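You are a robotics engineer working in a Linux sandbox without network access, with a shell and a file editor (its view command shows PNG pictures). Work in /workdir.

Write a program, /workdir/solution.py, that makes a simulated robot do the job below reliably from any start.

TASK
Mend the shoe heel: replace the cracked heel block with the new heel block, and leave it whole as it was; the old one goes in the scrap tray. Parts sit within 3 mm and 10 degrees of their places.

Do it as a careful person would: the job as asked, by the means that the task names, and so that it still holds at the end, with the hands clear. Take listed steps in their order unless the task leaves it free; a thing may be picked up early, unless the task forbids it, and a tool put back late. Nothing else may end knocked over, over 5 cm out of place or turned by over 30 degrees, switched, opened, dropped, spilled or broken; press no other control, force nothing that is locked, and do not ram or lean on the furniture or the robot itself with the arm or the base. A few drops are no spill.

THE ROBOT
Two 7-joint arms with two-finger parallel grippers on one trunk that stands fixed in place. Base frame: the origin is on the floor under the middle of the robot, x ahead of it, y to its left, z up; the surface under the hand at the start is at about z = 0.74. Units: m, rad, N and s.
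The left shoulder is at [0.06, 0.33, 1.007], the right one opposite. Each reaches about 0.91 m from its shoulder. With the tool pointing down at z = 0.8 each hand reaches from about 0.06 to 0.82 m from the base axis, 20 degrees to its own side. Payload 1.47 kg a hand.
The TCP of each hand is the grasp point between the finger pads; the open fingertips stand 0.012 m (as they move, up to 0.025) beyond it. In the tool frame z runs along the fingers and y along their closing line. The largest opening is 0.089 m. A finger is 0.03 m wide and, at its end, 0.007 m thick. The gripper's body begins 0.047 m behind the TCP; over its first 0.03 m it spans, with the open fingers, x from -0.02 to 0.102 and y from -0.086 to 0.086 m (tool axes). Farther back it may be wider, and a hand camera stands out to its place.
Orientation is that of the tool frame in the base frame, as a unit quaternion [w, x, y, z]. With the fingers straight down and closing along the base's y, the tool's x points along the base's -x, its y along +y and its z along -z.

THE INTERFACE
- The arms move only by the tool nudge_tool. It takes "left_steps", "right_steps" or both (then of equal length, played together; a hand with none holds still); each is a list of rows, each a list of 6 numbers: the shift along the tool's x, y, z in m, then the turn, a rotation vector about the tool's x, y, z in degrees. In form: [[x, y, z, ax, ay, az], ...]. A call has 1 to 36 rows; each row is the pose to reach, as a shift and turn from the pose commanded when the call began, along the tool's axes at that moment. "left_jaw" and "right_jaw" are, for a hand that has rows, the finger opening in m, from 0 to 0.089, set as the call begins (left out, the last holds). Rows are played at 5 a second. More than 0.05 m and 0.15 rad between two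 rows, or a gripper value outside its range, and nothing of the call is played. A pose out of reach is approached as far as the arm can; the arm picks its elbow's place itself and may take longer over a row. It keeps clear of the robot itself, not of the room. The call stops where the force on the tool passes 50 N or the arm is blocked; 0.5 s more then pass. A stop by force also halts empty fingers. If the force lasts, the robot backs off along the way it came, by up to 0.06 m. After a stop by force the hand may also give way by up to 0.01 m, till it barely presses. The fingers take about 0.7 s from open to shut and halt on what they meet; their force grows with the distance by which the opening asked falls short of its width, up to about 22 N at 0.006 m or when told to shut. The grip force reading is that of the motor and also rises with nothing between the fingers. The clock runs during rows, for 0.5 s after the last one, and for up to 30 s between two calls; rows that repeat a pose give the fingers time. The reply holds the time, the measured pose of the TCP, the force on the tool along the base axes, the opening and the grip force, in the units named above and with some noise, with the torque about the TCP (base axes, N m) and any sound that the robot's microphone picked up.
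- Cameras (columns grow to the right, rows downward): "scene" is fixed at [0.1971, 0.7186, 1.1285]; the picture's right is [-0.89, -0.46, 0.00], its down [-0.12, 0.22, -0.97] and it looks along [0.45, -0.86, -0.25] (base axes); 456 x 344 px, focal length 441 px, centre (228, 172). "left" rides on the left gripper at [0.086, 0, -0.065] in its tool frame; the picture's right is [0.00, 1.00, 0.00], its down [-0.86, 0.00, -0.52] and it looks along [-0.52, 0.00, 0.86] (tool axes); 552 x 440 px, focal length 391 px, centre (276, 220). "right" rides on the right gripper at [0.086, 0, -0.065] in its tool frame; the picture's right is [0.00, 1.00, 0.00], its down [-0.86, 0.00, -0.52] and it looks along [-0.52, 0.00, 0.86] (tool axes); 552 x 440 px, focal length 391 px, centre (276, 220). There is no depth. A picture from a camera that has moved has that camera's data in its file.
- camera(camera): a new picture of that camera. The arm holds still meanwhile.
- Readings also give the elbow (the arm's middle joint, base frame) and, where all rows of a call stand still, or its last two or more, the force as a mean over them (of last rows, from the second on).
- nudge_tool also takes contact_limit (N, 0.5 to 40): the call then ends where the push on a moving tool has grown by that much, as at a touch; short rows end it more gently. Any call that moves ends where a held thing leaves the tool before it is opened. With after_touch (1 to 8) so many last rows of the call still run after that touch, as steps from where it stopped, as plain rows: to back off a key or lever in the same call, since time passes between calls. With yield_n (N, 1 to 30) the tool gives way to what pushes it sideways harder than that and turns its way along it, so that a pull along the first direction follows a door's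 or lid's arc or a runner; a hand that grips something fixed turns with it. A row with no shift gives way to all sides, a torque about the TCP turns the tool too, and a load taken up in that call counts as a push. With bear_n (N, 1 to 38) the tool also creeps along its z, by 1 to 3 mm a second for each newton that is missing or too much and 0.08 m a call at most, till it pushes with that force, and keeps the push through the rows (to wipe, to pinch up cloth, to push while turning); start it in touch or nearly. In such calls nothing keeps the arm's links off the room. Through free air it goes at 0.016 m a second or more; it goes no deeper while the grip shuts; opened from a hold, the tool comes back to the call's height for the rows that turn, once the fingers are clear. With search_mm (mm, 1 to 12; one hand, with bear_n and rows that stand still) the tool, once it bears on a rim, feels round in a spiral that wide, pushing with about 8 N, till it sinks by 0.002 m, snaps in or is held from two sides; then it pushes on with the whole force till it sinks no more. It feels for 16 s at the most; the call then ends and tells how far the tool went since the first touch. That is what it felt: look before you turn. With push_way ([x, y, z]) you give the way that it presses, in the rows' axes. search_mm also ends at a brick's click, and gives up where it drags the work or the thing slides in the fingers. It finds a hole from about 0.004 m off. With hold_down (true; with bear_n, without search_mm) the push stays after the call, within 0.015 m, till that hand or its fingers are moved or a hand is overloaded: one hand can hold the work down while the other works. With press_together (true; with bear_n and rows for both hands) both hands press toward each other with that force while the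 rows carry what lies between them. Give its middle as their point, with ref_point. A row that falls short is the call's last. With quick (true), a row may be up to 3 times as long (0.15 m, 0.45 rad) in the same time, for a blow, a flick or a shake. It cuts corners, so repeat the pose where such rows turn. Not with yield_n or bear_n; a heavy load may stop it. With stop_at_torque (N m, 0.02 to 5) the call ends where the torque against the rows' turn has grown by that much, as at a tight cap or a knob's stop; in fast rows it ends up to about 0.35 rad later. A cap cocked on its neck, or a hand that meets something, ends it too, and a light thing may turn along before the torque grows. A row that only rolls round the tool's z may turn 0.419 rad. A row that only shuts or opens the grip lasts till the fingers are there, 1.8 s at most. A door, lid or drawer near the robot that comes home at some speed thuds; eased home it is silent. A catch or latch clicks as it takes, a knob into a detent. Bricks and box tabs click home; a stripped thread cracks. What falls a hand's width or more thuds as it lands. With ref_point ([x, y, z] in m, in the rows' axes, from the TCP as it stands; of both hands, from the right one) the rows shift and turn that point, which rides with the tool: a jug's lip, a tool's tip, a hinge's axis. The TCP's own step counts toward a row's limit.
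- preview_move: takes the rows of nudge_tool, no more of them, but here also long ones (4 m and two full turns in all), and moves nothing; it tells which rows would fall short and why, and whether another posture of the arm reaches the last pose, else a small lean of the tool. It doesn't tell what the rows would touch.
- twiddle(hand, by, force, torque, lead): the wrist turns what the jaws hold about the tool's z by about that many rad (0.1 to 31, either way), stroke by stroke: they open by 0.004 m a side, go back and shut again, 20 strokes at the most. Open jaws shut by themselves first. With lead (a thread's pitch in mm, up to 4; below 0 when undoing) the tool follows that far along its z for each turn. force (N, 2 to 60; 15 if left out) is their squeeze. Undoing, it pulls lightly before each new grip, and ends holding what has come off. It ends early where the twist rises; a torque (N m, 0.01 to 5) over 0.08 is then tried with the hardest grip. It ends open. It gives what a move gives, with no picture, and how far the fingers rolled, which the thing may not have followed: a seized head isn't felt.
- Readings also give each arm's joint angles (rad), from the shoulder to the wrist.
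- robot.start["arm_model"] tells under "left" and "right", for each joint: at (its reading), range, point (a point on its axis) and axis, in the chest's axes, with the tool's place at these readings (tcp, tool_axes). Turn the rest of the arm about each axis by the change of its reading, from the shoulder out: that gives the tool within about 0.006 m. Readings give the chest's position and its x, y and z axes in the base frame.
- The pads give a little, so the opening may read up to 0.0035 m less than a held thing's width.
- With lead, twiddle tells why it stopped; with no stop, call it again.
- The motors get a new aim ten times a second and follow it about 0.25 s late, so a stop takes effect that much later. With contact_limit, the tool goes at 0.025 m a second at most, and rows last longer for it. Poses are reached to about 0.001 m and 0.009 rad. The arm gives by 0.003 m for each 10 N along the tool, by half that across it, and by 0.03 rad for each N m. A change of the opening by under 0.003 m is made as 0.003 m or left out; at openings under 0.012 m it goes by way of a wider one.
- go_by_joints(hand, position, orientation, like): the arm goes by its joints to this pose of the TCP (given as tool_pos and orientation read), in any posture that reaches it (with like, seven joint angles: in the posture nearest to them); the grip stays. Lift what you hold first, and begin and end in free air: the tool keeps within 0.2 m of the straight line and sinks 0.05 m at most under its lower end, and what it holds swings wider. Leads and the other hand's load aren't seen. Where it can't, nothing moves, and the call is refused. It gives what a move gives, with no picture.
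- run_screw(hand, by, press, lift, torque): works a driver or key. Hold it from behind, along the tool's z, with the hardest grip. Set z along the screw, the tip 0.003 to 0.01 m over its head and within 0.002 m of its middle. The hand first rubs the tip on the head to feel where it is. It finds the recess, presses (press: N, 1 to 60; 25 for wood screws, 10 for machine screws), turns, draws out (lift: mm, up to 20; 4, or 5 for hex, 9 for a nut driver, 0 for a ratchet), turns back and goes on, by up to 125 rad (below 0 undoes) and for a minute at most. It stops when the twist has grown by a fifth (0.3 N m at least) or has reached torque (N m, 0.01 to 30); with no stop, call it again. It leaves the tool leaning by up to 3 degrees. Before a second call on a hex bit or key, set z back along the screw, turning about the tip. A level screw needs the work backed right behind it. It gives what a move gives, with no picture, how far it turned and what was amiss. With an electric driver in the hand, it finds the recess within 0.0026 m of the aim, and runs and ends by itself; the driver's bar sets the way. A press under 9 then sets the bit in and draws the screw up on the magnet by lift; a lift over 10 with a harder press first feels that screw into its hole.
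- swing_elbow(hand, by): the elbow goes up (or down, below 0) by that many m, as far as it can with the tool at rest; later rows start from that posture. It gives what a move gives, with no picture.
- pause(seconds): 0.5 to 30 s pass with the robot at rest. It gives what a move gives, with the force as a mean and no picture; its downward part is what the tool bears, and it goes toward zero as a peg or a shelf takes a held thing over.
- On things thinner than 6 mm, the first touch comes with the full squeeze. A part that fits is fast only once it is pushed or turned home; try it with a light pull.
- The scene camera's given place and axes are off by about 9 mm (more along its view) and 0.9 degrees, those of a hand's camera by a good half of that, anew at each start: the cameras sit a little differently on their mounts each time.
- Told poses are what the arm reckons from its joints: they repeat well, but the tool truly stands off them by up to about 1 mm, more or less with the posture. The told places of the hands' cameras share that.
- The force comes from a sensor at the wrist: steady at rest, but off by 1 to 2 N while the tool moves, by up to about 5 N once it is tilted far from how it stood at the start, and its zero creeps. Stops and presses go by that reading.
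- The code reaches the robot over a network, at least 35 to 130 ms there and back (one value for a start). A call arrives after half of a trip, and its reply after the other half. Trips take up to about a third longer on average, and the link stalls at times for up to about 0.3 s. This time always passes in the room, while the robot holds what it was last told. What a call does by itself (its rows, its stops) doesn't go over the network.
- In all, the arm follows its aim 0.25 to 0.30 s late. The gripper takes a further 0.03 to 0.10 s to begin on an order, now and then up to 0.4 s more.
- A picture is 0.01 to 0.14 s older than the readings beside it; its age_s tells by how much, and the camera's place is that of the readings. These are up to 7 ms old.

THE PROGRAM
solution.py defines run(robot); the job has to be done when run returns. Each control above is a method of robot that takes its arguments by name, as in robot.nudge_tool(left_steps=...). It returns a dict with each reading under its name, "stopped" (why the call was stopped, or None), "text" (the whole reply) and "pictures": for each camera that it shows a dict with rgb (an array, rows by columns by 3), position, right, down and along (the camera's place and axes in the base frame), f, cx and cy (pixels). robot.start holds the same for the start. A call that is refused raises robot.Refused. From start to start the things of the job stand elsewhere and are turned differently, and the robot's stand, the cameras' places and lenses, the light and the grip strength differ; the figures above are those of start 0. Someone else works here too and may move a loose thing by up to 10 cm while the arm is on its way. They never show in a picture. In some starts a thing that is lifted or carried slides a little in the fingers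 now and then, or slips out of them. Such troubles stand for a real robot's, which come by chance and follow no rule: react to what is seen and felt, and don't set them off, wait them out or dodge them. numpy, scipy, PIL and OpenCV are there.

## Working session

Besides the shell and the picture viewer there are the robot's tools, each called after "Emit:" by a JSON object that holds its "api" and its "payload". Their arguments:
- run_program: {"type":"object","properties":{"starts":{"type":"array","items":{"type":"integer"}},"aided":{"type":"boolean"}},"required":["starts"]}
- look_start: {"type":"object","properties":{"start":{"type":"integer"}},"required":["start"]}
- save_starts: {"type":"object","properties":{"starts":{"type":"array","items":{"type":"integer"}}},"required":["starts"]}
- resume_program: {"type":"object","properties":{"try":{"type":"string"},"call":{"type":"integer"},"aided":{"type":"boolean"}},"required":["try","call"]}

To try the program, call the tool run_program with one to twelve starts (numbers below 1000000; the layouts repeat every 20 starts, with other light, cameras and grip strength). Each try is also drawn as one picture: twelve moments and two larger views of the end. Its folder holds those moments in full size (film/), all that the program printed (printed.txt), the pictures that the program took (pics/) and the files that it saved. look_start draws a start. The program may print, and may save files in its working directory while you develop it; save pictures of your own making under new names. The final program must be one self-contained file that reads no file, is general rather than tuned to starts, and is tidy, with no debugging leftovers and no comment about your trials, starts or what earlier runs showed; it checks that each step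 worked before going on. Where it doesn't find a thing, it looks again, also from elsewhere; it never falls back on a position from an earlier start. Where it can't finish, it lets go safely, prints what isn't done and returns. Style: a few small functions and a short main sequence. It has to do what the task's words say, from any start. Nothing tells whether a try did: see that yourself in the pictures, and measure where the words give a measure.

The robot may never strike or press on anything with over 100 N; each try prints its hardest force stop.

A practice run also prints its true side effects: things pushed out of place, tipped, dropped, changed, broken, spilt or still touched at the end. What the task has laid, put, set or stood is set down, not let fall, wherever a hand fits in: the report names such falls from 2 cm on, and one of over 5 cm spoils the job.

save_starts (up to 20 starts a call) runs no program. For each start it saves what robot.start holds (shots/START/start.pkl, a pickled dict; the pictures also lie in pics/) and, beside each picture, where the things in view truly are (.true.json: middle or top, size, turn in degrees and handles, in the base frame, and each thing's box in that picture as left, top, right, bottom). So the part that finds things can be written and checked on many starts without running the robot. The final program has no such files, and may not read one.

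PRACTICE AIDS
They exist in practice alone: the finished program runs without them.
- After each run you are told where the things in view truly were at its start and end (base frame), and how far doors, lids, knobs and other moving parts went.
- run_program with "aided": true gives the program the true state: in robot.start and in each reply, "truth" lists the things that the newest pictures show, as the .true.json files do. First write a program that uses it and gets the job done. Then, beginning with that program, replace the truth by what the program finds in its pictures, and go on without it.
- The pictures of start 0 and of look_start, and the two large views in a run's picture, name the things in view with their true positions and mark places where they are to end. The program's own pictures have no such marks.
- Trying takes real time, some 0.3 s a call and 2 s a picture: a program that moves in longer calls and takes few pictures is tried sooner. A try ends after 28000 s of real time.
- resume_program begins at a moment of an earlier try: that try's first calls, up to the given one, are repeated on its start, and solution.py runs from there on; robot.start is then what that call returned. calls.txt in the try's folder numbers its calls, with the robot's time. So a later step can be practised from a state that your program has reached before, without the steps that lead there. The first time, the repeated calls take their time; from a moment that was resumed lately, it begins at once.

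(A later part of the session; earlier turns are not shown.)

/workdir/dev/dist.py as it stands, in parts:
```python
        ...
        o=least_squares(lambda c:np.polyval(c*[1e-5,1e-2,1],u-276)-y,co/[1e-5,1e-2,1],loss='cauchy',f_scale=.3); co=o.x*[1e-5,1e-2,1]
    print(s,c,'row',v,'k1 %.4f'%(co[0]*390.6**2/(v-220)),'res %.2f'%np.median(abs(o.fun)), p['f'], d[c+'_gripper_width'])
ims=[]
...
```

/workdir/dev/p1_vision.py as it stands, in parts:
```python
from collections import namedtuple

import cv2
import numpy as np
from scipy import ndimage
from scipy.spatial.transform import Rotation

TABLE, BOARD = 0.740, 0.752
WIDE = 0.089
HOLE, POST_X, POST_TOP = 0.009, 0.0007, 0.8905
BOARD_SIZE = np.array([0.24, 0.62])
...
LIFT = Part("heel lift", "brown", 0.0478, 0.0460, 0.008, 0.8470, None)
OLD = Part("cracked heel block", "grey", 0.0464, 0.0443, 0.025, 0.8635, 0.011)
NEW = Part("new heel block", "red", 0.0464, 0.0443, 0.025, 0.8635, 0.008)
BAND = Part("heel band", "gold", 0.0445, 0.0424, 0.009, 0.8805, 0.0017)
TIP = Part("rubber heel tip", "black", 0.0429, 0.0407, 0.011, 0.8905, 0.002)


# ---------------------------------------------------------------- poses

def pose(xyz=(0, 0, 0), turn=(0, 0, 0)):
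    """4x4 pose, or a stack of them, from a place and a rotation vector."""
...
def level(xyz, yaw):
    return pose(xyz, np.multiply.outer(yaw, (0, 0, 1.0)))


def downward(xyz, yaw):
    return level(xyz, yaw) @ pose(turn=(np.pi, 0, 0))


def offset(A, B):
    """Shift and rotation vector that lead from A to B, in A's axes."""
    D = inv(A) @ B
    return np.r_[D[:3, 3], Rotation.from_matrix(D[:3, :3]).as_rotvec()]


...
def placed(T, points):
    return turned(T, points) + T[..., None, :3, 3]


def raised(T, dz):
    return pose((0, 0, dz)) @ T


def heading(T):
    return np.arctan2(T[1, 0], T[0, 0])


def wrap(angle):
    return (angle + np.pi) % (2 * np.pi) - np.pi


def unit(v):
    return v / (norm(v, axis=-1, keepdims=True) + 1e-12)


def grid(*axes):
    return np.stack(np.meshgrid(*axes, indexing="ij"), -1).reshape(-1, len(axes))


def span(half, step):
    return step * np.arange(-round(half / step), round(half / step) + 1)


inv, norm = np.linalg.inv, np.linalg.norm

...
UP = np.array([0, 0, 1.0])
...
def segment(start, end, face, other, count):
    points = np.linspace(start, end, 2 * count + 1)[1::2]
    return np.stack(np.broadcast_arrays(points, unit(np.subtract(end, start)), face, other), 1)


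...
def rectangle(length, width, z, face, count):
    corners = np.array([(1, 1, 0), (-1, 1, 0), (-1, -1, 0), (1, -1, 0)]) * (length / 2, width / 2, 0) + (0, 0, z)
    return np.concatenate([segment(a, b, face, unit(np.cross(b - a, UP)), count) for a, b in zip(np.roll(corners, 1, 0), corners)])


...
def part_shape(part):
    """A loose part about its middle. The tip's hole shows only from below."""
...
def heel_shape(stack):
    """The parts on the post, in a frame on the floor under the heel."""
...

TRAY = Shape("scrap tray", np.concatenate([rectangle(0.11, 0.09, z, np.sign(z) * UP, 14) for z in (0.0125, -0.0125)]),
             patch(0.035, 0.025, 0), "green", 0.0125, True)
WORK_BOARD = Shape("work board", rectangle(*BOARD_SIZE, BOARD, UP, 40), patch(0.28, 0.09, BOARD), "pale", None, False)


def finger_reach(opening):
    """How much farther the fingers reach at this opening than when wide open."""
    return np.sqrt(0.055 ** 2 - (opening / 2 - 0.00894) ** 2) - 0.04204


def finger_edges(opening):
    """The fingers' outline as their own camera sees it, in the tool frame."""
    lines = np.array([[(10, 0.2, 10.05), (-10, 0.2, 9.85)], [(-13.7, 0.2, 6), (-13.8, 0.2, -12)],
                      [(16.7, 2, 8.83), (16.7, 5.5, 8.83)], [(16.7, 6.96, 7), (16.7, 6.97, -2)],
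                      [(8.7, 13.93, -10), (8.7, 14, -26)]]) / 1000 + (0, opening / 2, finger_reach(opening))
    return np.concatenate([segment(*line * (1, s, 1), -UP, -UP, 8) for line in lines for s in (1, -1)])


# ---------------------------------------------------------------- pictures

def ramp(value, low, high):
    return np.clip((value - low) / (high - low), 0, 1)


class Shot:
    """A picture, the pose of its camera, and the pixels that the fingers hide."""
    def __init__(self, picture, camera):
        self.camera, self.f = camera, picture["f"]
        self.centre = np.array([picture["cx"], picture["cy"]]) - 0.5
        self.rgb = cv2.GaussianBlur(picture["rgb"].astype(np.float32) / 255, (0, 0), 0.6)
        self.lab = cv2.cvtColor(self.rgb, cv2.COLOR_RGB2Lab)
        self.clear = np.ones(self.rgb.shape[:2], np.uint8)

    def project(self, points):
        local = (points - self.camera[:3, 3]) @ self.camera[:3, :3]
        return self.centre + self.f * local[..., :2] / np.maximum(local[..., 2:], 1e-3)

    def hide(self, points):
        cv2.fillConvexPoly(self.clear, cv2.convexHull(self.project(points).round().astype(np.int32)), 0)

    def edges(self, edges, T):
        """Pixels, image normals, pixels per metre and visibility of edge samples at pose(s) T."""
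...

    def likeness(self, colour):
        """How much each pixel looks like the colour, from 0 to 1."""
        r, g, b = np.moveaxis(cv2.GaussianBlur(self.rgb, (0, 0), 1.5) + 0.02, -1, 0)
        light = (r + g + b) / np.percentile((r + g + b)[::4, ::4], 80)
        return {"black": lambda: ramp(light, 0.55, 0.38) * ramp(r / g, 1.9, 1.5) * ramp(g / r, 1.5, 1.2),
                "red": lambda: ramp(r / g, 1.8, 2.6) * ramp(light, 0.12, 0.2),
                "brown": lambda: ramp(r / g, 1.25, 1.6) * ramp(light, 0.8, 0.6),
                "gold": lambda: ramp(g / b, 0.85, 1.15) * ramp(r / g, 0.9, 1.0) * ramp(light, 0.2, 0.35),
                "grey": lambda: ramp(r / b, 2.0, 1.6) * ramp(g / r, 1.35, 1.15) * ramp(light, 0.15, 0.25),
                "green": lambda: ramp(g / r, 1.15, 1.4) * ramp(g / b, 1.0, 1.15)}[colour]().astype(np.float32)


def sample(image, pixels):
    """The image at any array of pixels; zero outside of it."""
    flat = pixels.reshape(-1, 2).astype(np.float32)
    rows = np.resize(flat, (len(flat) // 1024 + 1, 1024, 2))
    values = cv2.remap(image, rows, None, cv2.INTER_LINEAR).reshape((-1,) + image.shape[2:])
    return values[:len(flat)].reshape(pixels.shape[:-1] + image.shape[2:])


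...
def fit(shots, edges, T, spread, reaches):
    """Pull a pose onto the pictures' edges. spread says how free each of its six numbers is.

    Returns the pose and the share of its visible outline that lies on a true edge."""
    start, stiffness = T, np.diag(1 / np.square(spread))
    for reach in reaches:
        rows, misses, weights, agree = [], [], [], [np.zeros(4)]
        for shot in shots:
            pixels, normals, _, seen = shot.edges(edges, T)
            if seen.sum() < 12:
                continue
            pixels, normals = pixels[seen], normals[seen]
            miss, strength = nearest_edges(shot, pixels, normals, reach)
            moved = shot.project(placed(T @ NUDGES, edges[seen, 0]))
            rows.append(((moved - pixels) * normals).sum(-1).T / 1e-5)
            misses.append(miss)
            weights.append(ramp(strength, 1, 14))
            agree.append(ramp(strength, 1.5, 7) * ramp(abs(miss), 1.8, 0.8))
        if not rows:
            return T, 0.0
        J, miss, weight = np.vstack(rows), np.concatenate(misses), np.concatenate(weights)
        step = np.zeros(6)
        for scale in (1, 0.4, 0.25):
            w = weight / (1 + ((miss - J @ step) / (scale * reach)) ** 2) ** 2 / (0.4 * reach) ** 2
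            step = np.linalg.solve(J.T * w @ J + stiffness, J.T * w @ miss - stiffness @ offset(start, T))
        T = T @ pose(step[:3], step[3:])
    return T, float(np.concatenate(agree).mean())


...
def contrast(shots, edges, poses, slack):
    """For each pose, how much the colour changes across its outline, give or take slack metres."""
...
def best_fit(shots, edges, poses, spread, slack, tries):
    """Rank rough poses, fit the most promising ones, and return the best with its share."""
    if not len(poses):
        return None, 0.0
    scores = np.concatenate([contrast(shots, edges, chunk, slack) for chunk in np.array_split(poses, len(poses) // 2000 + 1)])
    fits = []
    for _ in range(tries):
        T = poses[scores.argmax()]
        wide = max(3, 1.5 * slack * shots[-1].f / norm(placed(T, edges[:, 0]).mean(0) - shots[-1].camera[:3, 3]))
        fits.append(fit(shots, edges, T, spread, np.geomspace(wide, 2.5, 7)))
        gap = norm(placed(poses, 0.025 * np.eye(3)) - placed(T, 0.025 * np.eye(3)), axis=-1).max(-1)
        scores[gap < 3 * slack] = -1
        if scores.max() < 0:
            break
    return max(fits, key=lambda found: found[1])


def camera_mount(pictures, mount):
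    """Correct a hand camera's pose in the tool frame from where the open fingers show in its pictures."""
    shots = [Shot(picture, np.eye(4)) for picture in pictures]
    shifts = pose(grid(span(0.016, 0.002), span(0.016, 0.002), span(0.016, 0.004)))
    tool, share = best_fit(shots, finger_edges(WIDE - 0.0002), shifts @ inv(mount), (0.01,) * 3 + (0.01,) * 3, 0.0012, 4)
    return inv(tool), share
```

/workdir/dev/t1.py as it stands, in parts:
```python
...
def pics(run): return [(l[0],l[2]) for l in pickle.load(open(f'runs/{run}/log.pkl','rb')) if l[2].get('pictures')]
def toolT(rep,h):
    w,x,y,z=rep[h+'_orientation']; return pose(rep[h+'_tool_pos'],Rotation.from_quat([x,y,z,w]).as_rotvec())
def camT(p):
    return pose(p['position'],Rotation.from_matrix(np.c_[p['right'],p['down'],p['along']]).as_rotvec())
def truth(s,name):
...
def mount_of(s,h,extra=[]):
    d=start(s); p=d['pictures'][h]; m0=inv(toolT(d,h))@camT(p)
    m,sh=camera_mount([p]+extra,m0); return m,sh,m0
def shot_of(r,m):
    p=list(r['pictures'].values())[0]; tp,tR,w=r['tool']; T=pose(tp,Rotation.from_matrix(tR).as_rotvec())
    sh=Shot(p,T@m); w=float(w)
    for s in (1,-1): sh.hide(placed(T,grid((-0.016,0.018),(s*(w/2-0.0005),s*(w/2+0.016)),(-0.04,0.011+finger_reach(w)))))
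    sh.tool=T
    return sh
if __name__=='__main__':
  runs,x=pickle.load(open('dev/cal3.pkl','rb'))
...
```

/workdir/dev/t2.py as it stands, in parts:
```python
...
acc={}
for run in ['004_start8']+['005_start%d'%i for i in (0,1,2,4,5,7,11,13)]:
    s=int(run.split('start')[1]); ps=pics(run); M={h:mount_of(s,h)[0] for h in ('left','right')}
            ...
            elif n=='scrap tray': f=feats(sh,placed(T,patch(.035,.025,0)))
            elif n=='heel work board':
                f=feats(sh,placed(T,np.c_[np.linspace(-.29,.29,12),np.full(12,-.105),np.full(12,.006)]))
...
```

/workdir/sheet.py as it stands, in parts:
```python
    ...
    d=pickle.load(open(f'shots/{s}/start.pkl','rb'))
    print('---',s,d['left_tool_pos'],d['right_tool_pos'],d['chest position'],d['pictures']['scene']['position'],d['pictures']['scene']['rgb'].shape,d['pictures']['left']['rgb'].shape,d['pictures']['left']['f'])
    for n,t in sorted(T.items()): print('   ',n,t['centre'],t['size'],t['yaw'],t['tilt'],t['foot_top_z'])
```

```bash
cd /workdir; python3 - <<'E'
s=open('dev/p1_vision.py').read()
a=s.index('    def likeness(self'); b=s.index('def sample(')
s=s[:a]+'''    def likeness(self, colour, points):
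        """How much the picture shows the colour at these points, from 0 to 1, and which of them it shows at all."""
        pixels = self.project(points)
        low, high = np.log(COLOURS[colour]).T
        tone = sample(self.tone, pixels)
        return ramp(np.minimum(tone - low, high - tone) / (0.3, 0.08, 0.1), -1, 0).min(-1), sample(self.clear, pixels)


'''+s[b:]
s=s.replace('''        self.rgb = cv2.GaussianBlur(picture["rgb"].astype(np.float32) / 255, (0, 0), 0.6)
        self.lab = cv2.cvtColor(self.rgb, cv2.COLOR_RGB2Lab)
        self.clear = np.ones(self.rgb.shape[:2], np.uint8)
''','''        rgb = picture["rgb"].astype(np.float32) / 255
        self.lab = cv2.cvtColor(cv2.GaussianBlur(rgb, (0, 0), 0.6), cv2.COLOR_RGB2Lab)
        r, g, b = cv2.split(cv2.GaussianBlur(rgb, (0, 0), 1.5) + 0.02)
        self.tone = np.log(np.dstack([(r + g + b) / np.percentile(r + g + b, 80), r / g, g / b])).astype(np.float32)
        self.clear = np.ones(rgb.shape[:2], np.uint8)
''')
s=s.replace('''def ramp(value''','''# Ranges of brightness (as a share of the picture's bright parts), of red / green and of green / blue.
COLOURS = {"black": ((0.01, 0.3), (0.85, 1.6), (0.8, 2.2)), "grey": ((0.22, 0.75), (0.9, 1.25), (0.9, 1.55)),
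           "brown": ((0.12, 0.65), (1.3, 2.3), (1.4, 4.0)), "gold": ((0.2, 3.0), (1.0, 1.55), (1.18, 60)),
           "red": ((0.08, 0.9), (2.2, 60), (0.5, 3.0)), "green": ((0.1, 1.1), (0.1, 0.8), (1.0, 3.0)),
           "pale": ((0.5, 3.0), (0.85, 1.07), (0.85, 1.17)), "wood": ((0.65, 3.0), (1.08, 1.4), (1.18, 1.7))}


def ramp(value''')
a=s.index('def camera_mount')
s=s[:a]+'''def tint(shots, colour, points):
    """The share of each group of points that shows the colour."""
    like, seen = np.concatenate([shot.likeness(colour, points) for shot in shots], -1)
    return (like * seen).sum(-1) / np.maximum(seen.sum(-1), 0.6 * points.shape[-2])


def search(shots, shape, places, slack):
    """The best match for a shape near any of these places, turned any way, and its quality from 0 to 1."""
    places = places[tint(shots, shape.colour, places[:, None] + shape.face) > 0.4]
    if not len(places):
        return None, 0.0
    rough = np.max([contrast(shots, shape.edges[::2], level(places, yaw), 1.5 * slack) for yaw in circle(8)], 0)
    leans = pose(turn=[(0, 0, 0)] + [(0.35 * np.cos(a), 0.35 * np.sin(a), 0) for a in circle(6 * shape.loose)])
    poses = pose(places[np.argsort(-rough)[:30]])[:, None, None] @ leans[:, None] @ level((0, 0, 0), circle(24))
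    T, share = best_fit(shots, shape.edges, poses.reshape(-1, 4, 4), LOOSE if shape.loose else STANDING, slack, 5)
    return T, share * ramp(tint(shots, shape.colour, placed(T, shape.face)), 0.1, 0.6)


LOOSE, STANDING = (0.01, 0.01, 0.006, 0.15, 0.15, 0.3), (0.01, 0.01, 0.0005, 1e-4, 1e-4, 0.3)


'''+s[a:]
s=s.replace('''inv, norm =''','''def circle(count):
    return np.linspace(0, 2 * np.pi, count, endpoint=False)


inv, norm =''')
open('dev/p1_vision.py','w').write(s)
E
cat > dev/t3.py <<'E'
import sys; sys.path.insert(0,'dev')
from t1 import *
def tr(r,n):
    for t in r['truth']:
        if t['name']==n and 'centre' in t: return t
def err(T,t,yaw0=0,sym=2*np.pi):
    if T is None or t is None: return 'none'
    d=(T[:3,3]-t['centre'])*1000; dy=(heading(T)-np.radians(t['yaw'])-yaw0+sym/2)%sym-sym/2
    return '%5.0f %5.0f %5.0f y%4.0f t%2.0f/%2.0f'%(*d,np.degrees(dy),np.degrees(np.arccos(min(1,T[2,2]))),t['tilt'])
def find_board(shots):
    g=grid(span(0.2,0.012)+0.56,span(0.3,0.012),span(0.26,0.04))
    P=level(np.c_[g[:,:2],0*g[:,0]],g[:,2]); k=tint(shots,'pale',placed(P,WORK_BOARD.face))
    return best_fit(shots,WORK_BOARD.edges,P[k>=np.percentile(k,80)],STANDING,0.01,3)
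if __name__=='__main__':
  for s in (0,1,2,4,5,7,11,13):
    ps=pics('005_start%d'%s); M={h:mount_of(s,h)[0] for h in ('left','right')}
    S=[shot_of(r,M[list(r['pictures'])[0]]) for t,r in ps]; sv=S[:3]
    T_=lambda n:next((tr(r,n) for _,r in ps[:3] if tr(r,n)),None)
    t0=time.time(); B,q=find_board(sv); print(s,'board',err(B,T_('heel work board'),np.pi/2),'%.2f %.1fs'%(q,time.time()-t0))
    def surf(xy): return np.where((abs((xy-B[:2,3])@B[:2,:2])<BOARD_SIZE/2).all(-1),BOARD,TABLE)
    xy=grid(span(0.27,0.006),span(0.55,0.006))+B[:2,3]
    t0=time.time(); H,q=search(sv,heel_shape([LIFT,OLD,BAND,TIP]),np.c_[xy,0*xy[:,0]],0.004); print('  heel',err(raised(H,.8905),T_('rubber heel tip')),'%.2f %.1fs'%(q,time.time()-t0))
    for sh,n,sym in ((TRAY,'scrap tray',np.pi),(part_shape(NEW),'new heel block',2*np.pi),(part_shape(TIP),None,7),(part_shape(BAND),None,7)):
        t0=time.time(); T,q=search(sv,sh,np.c_[xy,surf(xy)+sh.rise],0.004); print('  ',sh.name,err(T,T_(n),0,sym) if n else T is not None and T[:3,3].round(2),'%.2f %.1fs'%(q,time.time()-t0))
E
python3 dev/t3.py
```

```text
0 board none 0.71 0.4s
  heel     1    -1    -2 y   0 t 0/ 0 0.81 0.2s
   scrap tray     1     3    -4 y   2 t 4/ 0 0.73 0.3s
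   new heel block     5    -3    -6 y  -1 t 1/ 0 0.88 0.3s
   rubber heel tip [ 0.51 -0.13  0.75] 0.56 0.4s
   heel band [ 0.59 -0.18  0.75] 0.42 2.7s
1 board   -83    -2  -746 y   0 t 0/ 0 0.51 0.4s
  heel    -1    -1    -0 y   2 t 0/ 0 0.77 0.2s
   scrap tray    -3    -1    -2 y  -1 t 1/ 0 0.67 0.3s
   new heel block    -3     3    -1 y -89 t12/25 0.60 0.3s
   rubber heel tip [0.5  0.06 0.76] 0.49 0.3s
   heel band [0.56 0.06 0.74] 0.22 1.8s
2 board   -93    -2  -746 y  -2 t 0/ 0 0.43 0.3s
  heel     4     0    -1 y  -1 t 0/ 0 0.71 0.2s
   scrap tray     2    -1    -2 y   1 t 2/ 0 0.66 0.3s
   new heel block    -0    -2     3 y  -4 t 7/ 0 0.83 0.3s
   rubber heel tip [0.58 0.06 0.76] 0.57 0.3s
   heel band [0.37 0.48 0.74] 0.61 2.3s
4 board none 0.73 0.3s
  heel    -4     1    -1 y   3 t 0/ 0 0.75 0.1s
   scrap tray none 0.74 0.3s
   new heel block    -1     2    -3 y -88 t19/ 0 0.57 0.3s
   rubber heel tip [0.95 0.47 0.75] 0.59 0.3s
   heel band [0.95 0.16 0.74] 0.52 2.7s
5 board  -102    -1  -746 y  -1 t 0/ 0 0.42 0.4s
  heel     2     0    -0 y   0 t 0/ 0 0.80 0.2s
   scrap tray     1     0    -2 y   0 t 0/ 0 0.70 0.3s
   new heel block     8    -3   -12 y  -9 t23/22 0.60 0.3s
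   rubber heel tip [0.51 0.13 0.75] 0.54 0.3s
   heel band [0.65 0.37 0.75] 0.56 2.0s
7 board     1    -1  -746 y  -0 t 0/ 0 0.93 0.4s
  heel     1    -0    -0 y  -0 t 0/ 0 0.78 0.2s
   scrap tray     1     0    -3 y   0 t 2/ 0 0.71 0.3s
   new heel block     1    -1     0 y  -1 t 4/ 0 0.95 0.3s
   rubber heel tip [0.46 0.03 0.76] 0.47 0.3s
   heel band [0.73 0.01 0.75] 0.50 2.1s
11 board none 0.44 0.3s
  heel     2     1    -0 y   3 t 0/ 0 0.78 0.2s
   scrap tray    -0     0     1 y  -0 t18/12 0.77 0.3s
   new heel block     5    -0    -3 y   2 t26/22 0.67 0.3s
   rubber heel tip [0.62 0.12 0.76] 0.59 0.4s
   heel band [0.83 0.3  0.74] 0.28 2.4s
13 board    -2     3  -746 y   1 t 0/ 0 0.71 0.4s
  heel    -1     2    -1 y   3 t 0/ 0 0.81 0.2s
   scrap tray    -3     4    -2 y   1 t 1/ 0 0.75 0.3s
   new heel block     3     2    -5 y   0 t24/22 0.70 0.3s
   rubber heel tip [0.5  0.03 0.76] 0.57 0.3s
   heel band [0.79 0.09 0.75] 0.64 2.3s
```

```bash
cd /workdir; python3 - <<'E'
s=open('dev/p1_vision.py').read()
a=s.index('WORK_BOARD = '); b=s.index('def finger_reach')
s=s[:a]+'\n\n'+s[b:]
a=s.index('def camera_mount')
s=s[:a]+'''def find_board(shots):
    """The pale board on the wood, in a frame on the floor under its middle, and the quality of the match."""
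    inside, outline, outside = [rectangle(*BOARD_SIZE + margin, BOARD, UP, 16) for margin in (-0.03, 0, 0.03)]
    x, y, yaw = grid(0.56 + span(0.24, 0.012), span(0.36, 0.015), span(0.4, 0.05)).T
    poses = level(np.c_[x, y, 0 * x], yaw)
    scores = tint(shots, "pale", placed(poses, inside[::2, 0])) * tint(shots, "wood", placed(poses, outside[::2, 0]))
    return best_fit(shots, outline, poses[np.argsort(-scores)[:20]], STANDING, 0.01, 2)


'''+s[a:]
s=s.replace('ramp(strength, 1.5, 7)','ramp(strength, 3, 9)')
open('dev/p1_vision.py','w').write(s)
s=open('dev/t3.py').read()
a=s.index('def find_board'); b=s.index("if __name__")
open('dev/t3.py','w').write(s[:a]+s[b:])
E
python3 dev/t3.py
```

```text
0 board none 0.67 1.0s
  heel     1    -1    -2 y  -0 t 0/ 0 0.77 0.2s
   scrap tray     0     2    -2 y  -0 t 4/ 0 0.69 0.3s
   new heel block     5    -3    -6 y  -1 t 1/ 0 0.85 0.3s
   rubber heel tip [ 0.51 -0.13  0.75] 0.53 0.4s
   heel band [ 0.59 -0.18  0.75] 0.37 2.9s
1 board    -2    -0  -746 y  -0 t 0/ 0 0.80 1.0s
  heel    -1    -1    -0 y   2 t 0/ 0 0.75 0.2s
   scrap tray    -3    -1    -2 y  -1 t 1/ 0 0.67 0.3s
   new heel block     0    -6   -11 y   1 t26/25 0.63 0.3s
   rubber heel tip [0.75 0.15 0.74] 0.20 0.3s
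   heel band [0.74 0.15 0.75] 0.45 2.3s
2 board     1     0  -746 y  -0 t 0/ 0 0.77 0.9s
  heel     4     0    -1 y  -1 t 0/ 0 0.68 0.2s
   scrap tray     5    -0    -3 y  -1 t 3/ 0 0.65 0.3s
   new heel block     0    -2     4 y  -3 t 7/ 0 0.84 0.3s
   rubber heel tip [0.58 0.06 0.76] 0.50 0.4s
   heel band [0.37 0.48 0.74] 0.60 2.7s
4 board none 0.65 0.8s
  heel    -4     1    -1 y   3 t 0/ 0 0.70 0.1s
   scrap tray none 0.72 0.3s
   new heel block    -1     2    -3 y -88 t19/ 0 0.55 0.3s
   rubber heel tip [0.95 0.46 0.75] 0.68 0.3s
   heel band [0.97 0.2  0.73] 0.45 2.5s
5 board     1    -1  -746 y   0 t 0/ 0 0.74 0.8s
  heel     2     0    -0 y   1 t 0/ 0 0.78 0.2s
   scrap tray     1     0    -2 y   0 t 0/ 0 0.70 0.3s
   new heel block     8    -3   -12 y  -9 t25/22 0.57 0.3s
   rubber heel tip [0.74 0.38 0.74] 0.89 0.3s
   heel band [0.73 0.38 0.75] 0.44 2.1s
7 board     1    -1  -746 y  -0 t 0/ 0 0.91 0.9s
  heel     1    -0    -0 y  -0 t 0/ 0 0.78 0.2s
   scrap tray     1     0    -3 y   0 t 1/ 0 0.70 0.3s
   new heel block     1    -1     0 y  -0 t 4/ 0 0.95 0.3s
   rubber heel tip [0.46 0.03 0.76] 0.45 0.3s
   heel band [0.73 0.01 0.75] 0.49 2.1s
11 board none 0.74 0.9s
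  heel     2     1    -0 y   3 t 0/ 0 0.74 0.2s
   scrap tray     4    -0    -8 y  -2 t20/12 0.72 0.3s
   new heel block     5    -1    -4 y   2 t22/22 0.61 0.3s
   rubber heel tip [0.62 0.12 0.76] 0.58 0.4s
   heel band [0.83 0.29 0.74] 0.40 2.3s
13 board    -2     4  -746 y   1 t 0/ 0 0.70 0.8s
  heel    -1     2    -1 y   3 t 0/ 0 0.79 0.2s
   scrap tray    -3     4    -2 y   1 t 1/ 0 0.74 0.3s
   new heel block     3     2    -4 y   0 t24/22 0.66 0.4s
   rubber heel tip [0.5  0.03 0.76] 0.55 0.4s
   heel band [0.79 0.09 0.75] 0.65 2.7s
```

```bash
cd /workdir; python3 - <<'E'
s=open('dev/p1_vision.py').read()
s=s.replace('''    return inv(tool), share''','''    return inv(tool) if share > 0.6 else mount''')
s=s.replace('''def finger_edges(''','''def corners(T, half):
    return placed(T, grid(*[(-1, 1)] * 3) * half)


def half_size(part):
    return np.array([part.length, part.width, part.height]) / 2


def hand_points(opening):
    """Points on the fingers and on the underside of the gripper's body, in the tool frame."""
    tip, inner = 0.012 + finger_reach(opening), opening / 2
    rings = [(inner, tip), (inner + 0.007, tip), (inner + 0.009, tip - 0.015), (inner + 0.016, tip - 0.03), (inner + 0.03, -0.02)]
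    fingers = [(x, s * y, z) for x in (-0.015, 0, 0.015) for s in (1, -1) for y, z in rings]
    return np.r_[fingers, grid((-0.04, 0.01, 0.055, 0.102), span(0.086, 0.086 / 3), [-0.047])]


def grips(part):
    """Tool poses in a part's frame: twice across its flanks, twice along its length."""
    height = part.lift - part.height / 2 + 0.012 + finger_reach(part.width)
    return downward([(0.002, 0, height)] * 2 + [(0, 0, height)] * 2, np.radians([0, 180, 90, -90]))


def finger_edges(''')
s=s.replace('''def heading(T):
    return np.arctan2(T[1, 0], T[0, 0])
''','''def heading(T):
    return np.arctan2(T[..., 1, 0], T[..., 0, 0])


def apart(A, B):
    """How far the rim of a small thing moves between two poses."""
    return norm(placed(A, 0.025 * np.eye(3)) - placed(B, 0.025 * np.eye(3)), axis=-1).max(-1)
''')
s=s.replace('''        gap = norm(placed(poses, 0.025 * np.eye(3)) - placed(T, 0.025 * np.eye(3)), axis=-1).max(-1)
        scores[gap < 3 * slack] = -1
''','''        scores[apart(poses, T) < 3 * slack] = -1
''')
s=s.replace('''    corners = np.array([(1, 1, 0), (-1, 1, 0), (-1, -1, 0), (1, -1, 0)]) * (length / 2, width / 2, 0) + (0, 0, z)
    return np.concatenate([segment(a, b, face, unit(np.cross(b - a, UP)), count) for a, b in zip(np.roll(corners, 1, 0), corners)])''','''    ends = np.array([(1, 1, 0), (-1, 1, 0), (-1, -1, 0), (1, -1, 0)]) * (length / 2, width / 2, 0) + (0, 0, z)
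    return np.concatenate([segment(a, b, face, unit(np.cross(b - a, UP)), count) for a, b in zip(np.roll(ends, 1, 0), ends)])''')
open('dev/p1_vision.py','w').write(s)
s=open('dev/t1.py').read()
s=s.replace("m,sh=camera_mount([p]+extra,m0); return m,sh,m0","m=camera_mount([p]+extra,m0); return m,1,m0")
open('dev/t1.py','w').write(s)
E
cat > dev/p2_hand.py <<'E'


# ---------------------------------------------------------------- one arm

class Mishap(Exception):
    """A step went wrong in a way that another attempt may mend."""


class Stuck(Exception):
    """The job can't go on."""


class Hand:
    """An arm with its gripper and camera. hold is the pose of the held part in the tool frame."""

    def __init__(self, robot, side):
        start = robot.start
        self.robot, self.side, self.sign = robot, side, 1 if side == "left" else -1
        self.shoulder = start["chest position"] + np.dot(start["arm_model"][side]["point"][0], start["chest axes"])
        self.home = downward((0.30, 0.42 * self.sign, 1.13), -1.2 * self.sign)
        self.part = self.hold = None
        self.read(start)
        self.aim = self.tool
        picture = start["pictures"][side]
        axes = Rotation.from_matrix(np.c_[picture["right"], picture["down"], picture["along"]])
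        self.mount = self.given_mount = inv(self.tool) @ pose(picture["position"], axes.as_rotvec())
        self.finger_pictures = [picture]

    def read(self, reply):
        quaternion = np.roll(reply[self.side + "_orientation"], -1)
        self.tool = pose(reply[self.side + "_tool_pos"], Rotation.from_quat(quaternion).as_rotvec())
        self.opening, self.force = reply[self.side + "_gripper_width"], np.array(reply[self.side + "_force"])
        self.wrist = self.sign * reply[self.side + "_joint angles"][6]
        self.stopped, self.text = reply["stopped"], reply["text"]

    def bearing(self, T):
        return np.arctan2(T[..., 1, 3] - self.shoulder[1], T[..., 0, 3] - self.shoulder[0])

    def comfort(self, tools):
        """0 for poses well within the reach of the arm and the turn of the wrist, falling steeply near their ends."""
        reach = norm(tools[..., :2, 3] - 0.2 * tools[..., :2, 2] - self.shoulder[:2], axis=-1)
        twist = np.degrees(abs(wrap(heading(tools) - self.bearing(tools))))
        return -(np.maximum(reach - 0.65, 0) / 0.045) ** 2 - (np.maximum(twist - 110, 0) / 45) ** 2

    def play(self, path, jaw=None, **options):
        """Send poses to the arm as rows, and notice if the held part is gone."""
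        for first in range(0, len(path), 20):
            rows = [(offset(self.aim, T) * np.repeat([1, 180 / np.pi], 3)).tolist() for T in path[first:first + 20]]
            order = {self.side + "_steps": rows} | ({} if jaw is None else {self.side + "_jaw": float(jaw)})
            self.read(self.robot.nudge_tool(**order, **options))
            self.aim = path[first + len(rows) - 1]
            if self.stopped or apart(self.aim, self.tool) > 0.003:
                self.aim = self.tool
            if self.stopped:
                break
        if self.part and (self.opening < self.part.width - 0.006 or "leaves" in str(self.stopped)):
            self.lose()

    def lose(self):
        part, self.part = self.part, None
        raise Mishap(f"the {part.name} slipped out of the fingers")

    def move(self, *goals, step=0.04, rest=2, **options):
        """Go through the goals in straight lines and come to rest."""
        path = [self.aim]
        for goal in goals:
            change = offset(path[-1], goal)
            count = int(max(norm(change[:3]) / step, norm(change[3:]) / 0.14)) + 1
            shares = np.linspace(0, 1, count + 1)[1:, None] * change
            path += list(path[-1] @ pose(shares[:, :3], shares[:, 3:]))
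        self.play(path[1:] + path[-1:] * rest, **options)

    def travel(self, goal, jaw=None):
        """Go to a pose at a height that clears the shoe, turning the way round that the wrist allows."""
        wrist = self.wrist + wrap(self.bearing(self.aim) - self.bearing(goal))
        turn = wrap(wrist + heading(goal) - heading(self.aim)) - wrist
        way = []
        if norm(goal[:2, 3] - self.aim[:2, 3]) > 0.015 or abs(turn) > 0.25:
            start, end = [raised(T, max(0, CLEAR_HEIGHT - T[2, 3])) for T in (self.aim, goal)]
            middle = downward((start[:3, 3] + end[:3, 3]) / 2, heading(start) + turn / 2)
            way = [start, middle, end] if abs(turn) > 1.5 else [start, end]
        self.move(*way, goal, jaw=jaw)
        if not self.stopped and apart(self.tool, goal) > 0.003:
            self.move(goal)
        if self.stopped or apart(self.tool, goal) > 0.02:
            raise Mishap(f"the {self.side} arm didn't get where it was sent")

    def lower(self, goal, beyond=0.0, step=0.003, limit=3):
        """Go down gently till the goal, or a little beyond it, or a touch. Returns the height left over."""
        self.move(raised(goal, -beyond), step=step, rest=1, contact_limit=limit)
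        return self.tool[2, 3] - goal[2, 3]

    def back_off(self, distance, step=0.02):
        self.move(self.aim @ pose((0, 0, -distance)), step=step)

    def let_go(self):
        self.part = None
        self.move(jaw=min(self.opening + 0.012, WIDE), rest=4)
        self.back_off(0.05)

    def look(self):
        """Take a picture, measure in it how the held part sits, and mask the part and the fingers."""
        picture = self.robot.camera(camera=self.side)["pictures"][self.side]
        if self.opening > WIDE - 0.001 and len(self.finger_pictures) < 4:
            self.finger_pictures.append(picture)
            self.mount = camera_mount(self.finger_pictures, self.given_mount)
        shot = Shot(picture, self.tool @ self.mount)
        for s in (1, -1):
            across = s * (self.opening / 2 + np.array([-0.0005, 0.016]))
            shot.hide(placed(self.tool, grid((-0.016, 0.018), across, (-0.04, 0.011 + finger_reach(self.opening)))))
        if self.part:
            self.measure_hold(shot)
            shot.hide(corners(self.tool @ self.hold, half_size(self.part)))
        return shot

    def measure_hold(self, shot):
        """Between the pads a part can slide, and swing about the closing line."""
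        slides = grid(span(0.008, 0.002), [0], span(0.008, 0.002), [0], span(0.4, 0.1), [0])
        poses = self.tool @ pose(self.hold[:3, 3] + slides[:, :3], slides[:, 3:]) @ pose(-self.hold[:3, 3]) @ self.hold
        spread = abs(self.hold[:3, :3].T) @ np.array([(0.005, 0.001, 0.005), (0.01, 0.1, 0.01)]).T
        T, share = best_fit([shot], part_shape(self.part).edges, poses, spread.T.ravel(), 0.0012, 3)
        if share > SURE:
            self.hold = inv(self.tool) @ T
E
cat > dev/p3_job.py <<'E'


# ---------------------------------------------------------------- what stands where

class Bench:
    """The last seen pose of each thing, by name, and the parts that are on the heel's post."""

    def __init__(self, board, shots):
        self.board, self.at, self.stack = board, {}, [LIFT, OLD, BAND, TIP]
        self.ground = placed(board, grid(span(0.27, 0.006) - 0.06, span(0.57, 0.006), [0]))
        spots = placed(board, grid(span(0.18, 0.015) - 0.12, span(0.46, 0.02), [0]))
        spots[:, 2] = self.surface(spots)
        self.spots = spots[self.bare(shots, spots)]

    def surface(self, points):
        on_board = (abs((points[..., :2] - self.board[:2, 3]) @ self.board[:2, :2]) < BOARD_SIZE / 2).all(-1)
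        return np.where(on_board, BOARD, TABLE)

    def bare(self, shots, spots, radius=0.042):
        """Which spots one of the pictures shows as all board or all wood."""
        disc = grid(span(radius, radius / 5), span(radius, radius / 5), [0])
        discs = spots[:, None] + disc[norm(disc, axis=1) < 1.01 * radius]
        even = np.ptp(self.surface(discs), axis=1) == 0
        shares = [np.where(spots[:, 2] > TABLE, tint([shot], "pale", discs), tint([shot], "wood", discs)) for shot in shots]
        return even & (np.max(shares, 0) > 0.96)

    def boxes(self, but):
        """Boxes round everything except one thing, each as a pose and half a size."""
        boxes = [(self.board @ pose((0.26, 0.15, 0.87)), (0.11, 0.27, 0.135))]
        for name, T in self.at.items():
            if name == "heel":
                boxes += [(T @ pose((0.01, 0, 0.80)), (0.045, 0.05, 0.045)), (T @ pose((0.125, 0, 0.824)), (0.073, 0.048, 0.072))]
                boxes += [(T @ pose((0, 0, 0.87)), (0.025, 0.025, 0.026))] * (but != name)
            elif name == TRAY.name:
                boxes += [(T @ pose((s * 0.0535, 0, 0)), (0.002, 0.045, 0.0125)) for s in (1, -1)]
                boxes += [(T @ pose((0, s * 0.0435, 0)), (0.055, 0.002, 0.0125)) for s in (1, -1)]
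            elif name != but:
                boxes.append((T, half_size(PARTS[name])))
        return boxes

    def room(self, points, but):
        """The least gap between each group of points and the things on the bench."""
        return np.min([(abs(placed(inv(T), points)) - half).max(-1).min(-1) for T, half in self.boxes(but)], 0)

    def ease(self, hand, tools, but, opening=OPEN):
        """How well a hand can work at these poses: 0 at best, below -1 when it is doubtful."""
        room = self.room(placed(tools, hand_points(opening)), but)
        return hand.comfort(tools) + np.minimum(room / 0.02 - 1, 0)

    def places(self, shape, near=None, radius=0.012):
        """Where the origin of a shape could be: close to a pose, or anywhere on the bench."""
        if near is not None:
            return near[:3, 3] + grid(span(radius, 0.003), span(radius, 0.003), span(0.006 * shape.loose, 0.006))
        if not shape.loose:
            return self.ground
        places = self.ground + np.outer(self.surface(self.ground) + shape.rise, UP)
        return places[self.room(places[:, None], shape.name) > 0]

    def seats(self, part):
        return self.at["heel"] @ pose([(0, 0, part.seat)])

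    def tray_seats(self, part):
        x, y, yaw = grid(span(0.018, 0.006), span(0.012, 0.006), circle(4)).T
        return self.at[TRAY.name] @ level(np.c_[x, y, 0 * x + part.height / 2 - 0.0085], yaw)


# ---------------------------------------------------------------- the worker

class Worker:
    """Both arms at the bench. One works while the other waits at its side."""

    def __init__(self, robot):
        self.hands = [Hand(robot, "left"), Hand(robot, "right")]
        self.hand, self.bench = self.hands[0], None

    def go(self, hand, tool, jaw=None):
        for other in self.hands:
            if other is not hand and apart(other.tool, other.home) > 0.03:
                other.travel(other.home)
        self.hand = hand
        hand.travel(tool, None if hand.part else jaw)

    def overviews(self):
        """Pictures of the bench from above, each from another side."""
        for index, xyz, yaw in OVERVIEWS:
            self.go(self.hands[index], downward(xyz, np.radians(yaw)), WIDE)
            yield self.hand.look()

    def survey(self):
        shots = []
        for shot in self.overviews():
            shots.append(shot)
            board, quality = find_board(shots) if len(shots) > 2 else (None, 0)
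            if quality > 0.5:
                break
        else:
            raise Stuck("the work board isn't to be seen")
        self.bench = bench = Bench(board, shots)
        for shape in (heel_shape(bench.stack), TRAY, part_shape(NEW)):
            for T in self.sightings(shape, shots):
                bench.at[shape.name] = T
                break

    def sightings(self, shape, shots=None):
        """Places where a thing may be, each from a new look; a place is offered only once."""
        places = self.bench.places(shape)
        for group in chain([shots] if shots else [], ([shot] for shot in self.overviews())):
            T, quality = search(group, shape, places, 0.004)
            if quality > 0.4:
                yield T
                places = places[norm(places[:, :2] - T[:2, 3], axis=1) > 0.02]
        raise Stuck(f"the {shape.name} isn't to be seen")

    def measure(self, shot, shape, near):
        """The pose of a thing that a close picture shows about where it is expected, or None."""
        T, quality = search([shot], shape, self.bench.places(shape, near), 0.002)
        if quality < SURE:
            return None
        if shape.loose and T[2, 2] > np.cos(0.14):
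            T = fit([shot], shape.edges, level(T[:3, 3], heading(T)), LYING, (3, 2.5, 2.5))[0]
        self.bench.at[shape.name] = T
        return T

    def close_in(self, shape, station):
        """Find a thing from close by. station(T) gives the hand and the pose from which to look at it."""
        shots = []
        for T in chain([self.bench.at[shape.name]], self.sightings(shape, shots)):
            for _ in range(4):
                hand, view = station(T)
                while self.bench.room(placed(view, hand_points(OPEN)), shape.name) < 0.01 and view[2, 3] < CLEAR_HEIGHT:
                    view = raised(view, 0.02)
                self.go(hand, view, OPEN)
                shots[:] = [hand.look()]
                last, T = T, self.measure(shots[0], shape, T)
                if T is None:
                    break
                if apart(last, T) < 0.008 or shape is TRAY and norm(last[:2, 3] - T[:2, 3]) < 0.008:
                    return T

    def options(self, part, poses, seats, but):
        """How well each hand and grip serves to take the part from these poses and on to one of the seats."""
        tools = poses[..., None, :, :] @ grips(part)
        here = np.stack([self.bench.ease(hand, tools, but) for hand in self.hands], -2) - GRIP_COST
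        there = np.array([self.bench.ease(hand, seats[:, None] @ grips(part), "heel").max(0) for hand in self.hands])
        return here, there

    def best_grip(self, part, T, seats, but):
        here, there = self.options(part, T, seats, but)
        tools = T @ grips(part)
        at_hand = np.array([apart(hand.tool @ pose((0, 0, 0.06)), tools) < 0.02 for hand in self.hands])
        scores = here + 0.5 * np.maximum(there, -1.2) + 0.1 * at_hand + [[0.05], [0]]
        index, grip = np.unravel_index(scores.argmax(), scores.shape)
        tips = placed(tools[grip], np.r_[hand_points(OPEN), hand_points(part.width)])
        return self.hands[index], raised(tools[grip], max(0, (self.bench.surface(tips) + 0.001 - tips[:, 2]).max()))

    def pick(self, part, seats):
        """Take a part off the heel or up from the bench."""
        bench, on_heel = self.bench, part in self.bench.stack
        shape, inner = (heel_shape(bench.stack), pose((0, 0, part.seat))) if on_heel else (part_shape(part), np.eye(4))

        def station(T):
            hand, tool = self.best_grip(part, T @ inner, seats(part), shape.name)
            return hand, tool @ pose((0, 0, -0.06))

        T = self.close_in(shape, station)
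        hand, tool = self.best_grip(part, T @ inner, seats(part), shape.name)
        self.go(hand, tool @ pose((0, 0, -0.06)), OPEN)
        if hand.lower(tool, step=0.005, limit=4) > 0.003:
            raise Mishap(f"the hand met something on its way to the {part.name}")
        seen = self.measure(hand.look(), shape, T)
        if seen is None or apart(seen, T) > 0.006:
            raise Mishap(f"the {part.name} has moved")
        if apart(seen, T) > 0.0015 and not on_heel:
            hand.lower(self.best_grip(part, seen, seats(part), shape.name)[1])
        hand.move(jaw=0, rest=5)
        if not part.width - 0.004 < hand.opening < part.length + 0.003:
            raise Mishap(f"the fingers missed the {part.name}")
        hand.part, hand.hold = part, inv(hand.tool) @ seen @ inner
        bench.at[part.name] = seen @ inner
        bench.stack = [other for other in bench.stack if other is not part]
        hand.back_off(0.055 if on_heel else 0.03, step=0.008)
        if hand.stopped:
            raise Mishap(f"the {part.name} doesn't come free")

    def set_down(self, seat):
        """Lower the held part till it rests at this pose, and leave it there."""
        hand, part = self.hand, self.hand.part
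        tool = seat @ inv(hand.hold)
        hand.move(raised(tool, 0.035))
        hand.lower(raised(tool, 0.006), step=0.005)
        left = hand.tool[2, 3] - tool[2, 3] if hand.stopped else hand.lower(tool, beyond=0.007, step=0.002)
        if abs(left) > 0.005:
            raise Mishap(f"the {part.name} found no rest where it was to go")
        self.bench.at[part.name] = hand.tool @ hand.hold
        hand.let_go()

    def park(self, seats):
        """Lay the held part on a bare spot from which a hand can take it on to one of the seats."""
        hand, part, bench = self.hand, self.hand.part, self.bench
        spots = bench.spots[norm(bench.spots[:, :2] - hand.shoulder[:2], axis=1) < 0.7]
        poses = level(spots[:, None] + (0, 0, part.height / 2), heading(seats(part)[0]) + circle(8)).reshape(-1, 4, 4)
        here, there = self.options(part, poses, seats(part), part.name)
        scores = bench.ease(hand, poses @ inv(hand.hold), part.name) + (here + there).max((1, 2))
        scores += 4 * np.minimum(bench.room(poses[:, None, :3, 3], part.name), 0.1) + 0.05 * (poses[:, 2, 3] > BOARD + part.height / 4)
        scores -= 0.5 * apart(poses, hand.tool @ hand.hold) + 0.03 * abs(wrap(heading(poses) - heading(hand.tool @ hand.hold)))
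        seat = poses[scores.argmax()]
        self.go(hand, raised(seat @ inv(hand.hold), 0.07))
        spot = seat[None, :3, 3] - (0, 0, part.height / 2)
        hand.look()
        self.set_down(seat)

    def scrap(self):
        """Set the held part down in the tray, and see that it lies there."""
        hand, part, bench = self.hand, self.hand.part, self.bench

        def best_seat():
            seats = bench.tray_seats(part)
            scores = bench.ease(hand, seats @ inv(hand.hold), part.name, part.length + 0.012)
            return seats[(scores - 10 * norm(seats[:, :2, 3] - bench.at[TRAY.name][:2, 3], axis=1) - 2 * apart(seats, hand.tool @ hand.hold)).argmax()]

        def station(T):
            bench.at[TRAY.name] = T
            return hand, raised(best_seat() @ inv(hand.hold), 0.17) @ pose((-0.04, 0, 0))

        self.close_in(TRAY, station)
        seat = best_seat()
        self.go(hand, raised(seat @ inv(hand.hold), 0.05))
        self.set_down(seat)
        shot = hand.look()
        T = self.measure(shot, part_shape(part), bench.at[part.name])
        if T is None or (abs(offset(bench.at[TRAY.name], T)[:3]) > (0.035, 0.025, 0.012)).any():
            raise Mishap(f"the {part.name} isn't seen in the tray")

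    def mount(self):
        """Slide the held part onto the post, push it home if it is the tip, and see that it sits."""
        hand, part, bench = self.hand, self.hand.part, self.bench
        onto = pose((0, 0, part.seat))
        above = POST_TOP - part.seat + part.height / 2
        heel = self.close_in(heel_shape(bench.stack), lambda T: (hand, raised(T @ onto @ inv(hand.hold), above + 0.035) @ pose((-0.03, 0, 0))))
        tool = heel @ onto @ inv(hand.hold)
        hand.move(raised(tool, above + 0.006), step=0.02)
        left = hand.lower(tool, beyond=0.003, step=0.002, limit=4)
        if left > 0.003:
            raise Mishap(f"the {part.name} didn't slide onto the post")
        if part is TIP:
            hand.move(rest=12, bear_n=20)
        del bench.at[part.name]
        bench.stack.append(part)
        hand.let_go()
        if not self.on_heel(part):
            raise Mishap(f"the {part.name} isn't seen on the heel")

    def on_heel(self, part):
        """Look whether the part is the topmost on the post."""
        bench, heel = self.bench, self.bench.at["heel"]
        hand, tool = self.best_grip(part, bench.seats(part)[0], bench.seats(part), "heel")
        self.go(hand, raised(tool, 0.06), OPEN)
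        shot, below = hand.look(), [other for other in bench.stack if other is not part]
        without, with_it = [search([shot], heel_shape(stack), bench.places(heel_shape(stack), heel), 0.002)[1] for stack in (below, below + [part])]
        bench.stack = below + [part] * bool(with_it > max(without, 0.4))
        if part in bench.stack:
            bench.at.pop(part.name, None)
        else:
            bench.at.setdefault(part.name, heel @ pose((0, 0, part.seat)))
        return part in bench.stack

    def carry(self, part, seats, put=None):
        """Take a part and put it at one of its seats, by way of the bench if its first grip doesn't get there."""
        for _ in range(10):
            try:
                if not self.hand.part:
                    self.pick(part, seats)
                if put and self.bench.ease(self.hand, seats(part) @ inv(self.hand.hold), "heel").max() > -1.2:
                    return put()
                self.park(seats)
                if not put:
                    return
            except Mishap as mishap:
                print(f"Trying again: {mishap}.")
                self.recover(part)
        raise Stuck(f"the {part.name} couldn't be brought to its place")

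    def recover(self, part):
        hand = self.hand
        over_heel = norm(hand.tool[:2, 3] - self.bench.at["heel"][:2, 3]) < 0.05
        if hand.part:
            return hand.back_off(0.05)
        if part.name in self.bench.at and hand.opening < OPEN - 0.005:
            self.bench.at[part.name] = level(np.r_[hand.tool[:2, 3], self.bench.surface(hand.tool[:3, 3]) + part.height / 2], 0)
        hand.let_go()
        if over_heel:
            self.on_heel(part)

    def withdraw(self):
        for hand in self.hands:
            hand.travel(hand.home, WIDE)


def run(robot):
    worker = Worker(robot)
    try:
        worker.survey()
        bench = worker.bench
        worker.carry(TIP, bench.seats)
        worker.carry(BAND, bench.seats)
        worker.carry(OLD, bench.tray_seats, worker.scrap)
        for part in (NEW, BAND, TIP):
            worker.carry(part, bench.seats, worker.mount)
        print("The heel is mended.")
    except (Stuck, Mishap, robot.Refused) as reason:
        print(f"Not done: {reason}.")
    worker.withdraw()
E
python3 - <<'E'
s=open('/workdir/dev/p1_vision.py').read()
s=s.replace('from collections import namedtuple\n','from collections import namedtuple\nfrom itertools import chain\n').replace('from scipy import ndimage\n','')
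s=s.replace('WIDE = 0.089\n','WIDE, OPEN = 0.089, 0.066\nCLEAR_HEIGHT = 0.95\nSURE = 0.5\n')
s=s.replace('0.8905, 0.002)\n','''0.8905, 0.002)
PARTS = {part.name: part for part in (OLD, NEW, BAND, TIP)}
GRIP_COST = np.array([0, 0.05, 0.5, 0.5])
OVERVIEWS = [(1, (0.33, -0.20, 1.15), 160), (0, (0.33, 0.20, 1.15), -160), (0, (0.35, 0.0, 1.15), 180),
             (0, (0.55, 0.15, 1.10), -90), (0, (0.52, 0.15, 1.10), 90), (1, (0.55, -0.15, 1.10), 90), (1, (0.52, -0.15, 1.10), -90)]
''')
s=s.replace('''LOOSE, STANDING = (0.01, 0.01, 0.006, 0.15, 0.15, 0.3), (0.01, 0.01, 0.0005, 1e-4, 1e-4, 0.3)''','''LOOSE = (0.01, 0.01, 0.006, 0.15, 0.15, 0.3)
LYING = (0.01, 0.01, 0.006, 1e-4, 1e-4, 0.3)
STANDING = (0.01, 0.01, 0.0002, 1e-4, 1e-4, 0.3)''')
open('/workdir/dev/p1_vision.py','w').write(s)
E
cat > dev/dbg.py <<'E'


# ================= debugging wrapper (development only)
import pickle as _pk, traceback as _tb, time as _tm, builtins as _bi
_LOG, _TXT, _TRUTH = [], [], {}
_clock = [0.0, 0]
def _say(*a):
    _TXT.append('%6.1f c%-3d ' % tuple(_clock) + ' '.join(str(x) for x in a))
def print(*a):
    _say('PRINT', *a); _bi.print('%.0f' % _clock[0], *a)
def _fmt(T):
    return 'None' if T is None else '(%.4f %.4f %.4f) y%.1f t%.1f' % (*T[:3, 3], np.degrees(heading(T)), np.degrees(np.arccos(min(1, abs(T[2, 2])))))
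def _err(T, name, dz=0):
    t = _TRUTH.get(name)
    if T is None or t is None: return ''
    d = (T[:3, 3] + (0, 0, dz) - t['centre']) * 1000
    return 'ERR %.1f %.1f %.1f yaw %.1f (true tilt %s)' % (*d, np.degrees(wrap(heading(T) - np.radians(t['yaw']))), t.get('tilt'))
class _Proxy:
    def __init__(s, robot): s.r = robot; s.start = robot.start; s.Refused = robot.Refused; s.n = 0
    def __getattr__(s, name):
        def call(**kw):
            rep = getattr(s.r, name)(**kw); _clock[1] += 1
            if 'time_s' in rep: _clock[0] = rep['time_s']
            if name == 'camera':
                _TRUTH.clear(); _TRUTH.update({t['name']: t for t in rep.get('truth', []) if 'centre' in t})
            elif name == 'nudge_tool':
                h = 'left' if 'left_steps' in kw else 'right'
                extra = [l for l in rep['text'].split('\n') if l.strip() and not l.startswith(('left_', 'right_', 'chest', 'time_s', 'left joints', 'right joints'))]
                _say('   ', h[0], len(kw[h + '_steps']), {k: v for k, v in kw.items() if 'steps' not in k} or '', rep[h + '_tool_pos'], 'F', rep[h + '_force'], 'w', rep[h + '_gripper_width'], 'j7 %.0f' % np.degrees(rep[h + '_joint angles'][6]), rep['stopped'] or '', extra or '')
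            return rep
        return call
_look, _search, _mh, _play = Hand.look, search, Hand.measure_hold, Hand.play
_cur = {}
def _wrap_look(self):
    cam = self.robot.camera
    def spy(**kw):
        rep = cam(**kw); _cur['pic'] = rep['pictures'][self.side]; _cur['truth'] = rep.get('truth'); return rep
    self.robot.camera = spy
    entry = dict(side=self.side, tool=self.tool, opening=self.opening, part=self.part and self.part.name, hold=self.hold, t=_clock[0])
    _say('LOOK #%d' % len(_LOG), self.side, _fmt(self.tool)); _LOG.append(entry)
    try: shot = _look(self)
    finally:
        del self.robot.camera
        entry.update(pic=_cur['pic'], truth=_cur['truth'], mount=self.mount, hold_after=self.hold)
    shot.index = len(_LOG) - 1
    return shot
Hand.look = _wrap_look
def search(shots, shape, places, slack):
    t0 = _tm.process_time(); T, q = _search(shots, shape, places, slack)
    _say('  search', shape.name, shape.colour, [s.index for s in shots], len(places), 'q %.2f' % q, _fmt(T), _err(T, 'heel lift', 0.847) if shape.name == 'heel' else _err(T, shape.name), '%.1fs' % (_tm.process_time() - t0))
    _LOG[shots[-1].index].setdefault('found', []).append((shape.edges, T, q, shape.name))
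    return T, q
_bf = best_fit
def best_fit(*a):
    out = _bf(*a); _cur['share'] = out[1]; _cur['T'] = out[0]; return out
def _wrap_mh(self, shot):
    before = self.hold; _mh(self, shot); o = offset(before, self.hold)
    _say('  hold', self.part.name, 'q %.2f' % _cur['share'], 'at', (self.hold[:3, 3] * 1000).round(1), 'change', (o[:3] * 1000).round(1), np.degrees(o[3:]).round(1), _err(self.tool @ self.hold, self.part.name))
    _LOG[-1].setdefault('found', []).append((part_shape(self.part).edges, _cur['T'], _cur['share'], 'hold'))
Hand.measure_hold = _wrap_mh
def _trace(cls, name):
    f = getattr(cls, name)
    def g(self, *a, **k):
        _say('>>', name, *[x.name for x in a if hasattr(x, 'name')], *[_fmt(x) for x in a if isinstance(x, np.ndarray) and x.shape == (4, 4)])
        out = f(self, *a, **k)
        if name == 'lower': _say('<< left %.1f mm' % (out * 1000))
        return out
    setattr(cls, name, g)
for _n in ('pick', 'park', 'scrap', 'mount', 'set_down', 'recover', 'on_heel'): _trace(Worker, _n)
_trace(Hand, 'lower')
_run = run
def run(robot):
    try: _run(_Proxy(robot))
    except Exception: _say(_tb.format_exc()); _bi.print(_tb.format_exc()[-700:])
    finally:
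        _bi.print('t=%.0f calls=%d pics=%d' % (_clock[0], _clock[1], len(_LOG)))
        open('log.txt', 'w').write('\n'.join(_TXT) + '\n'); _pk.dump(_LOG, open('log.pkl', 'wb'))
E
cat > dev/build.sh <<'E'
#!/bin/bash
cd /workdir
cat dev/p1_vision.py dev/p2_hand.py dev/p3_job.py > dev/core.py
if [ "$1" = final ]; then cp dev/core.py solution.py; else cat dev/core.py dev/dbg.py > solution.py; fi
python3 -c "import solution" && wc -l solution.py
E
chmod +x dev/build.sh; dev/build.sh
```

```text
876 solution.py
```

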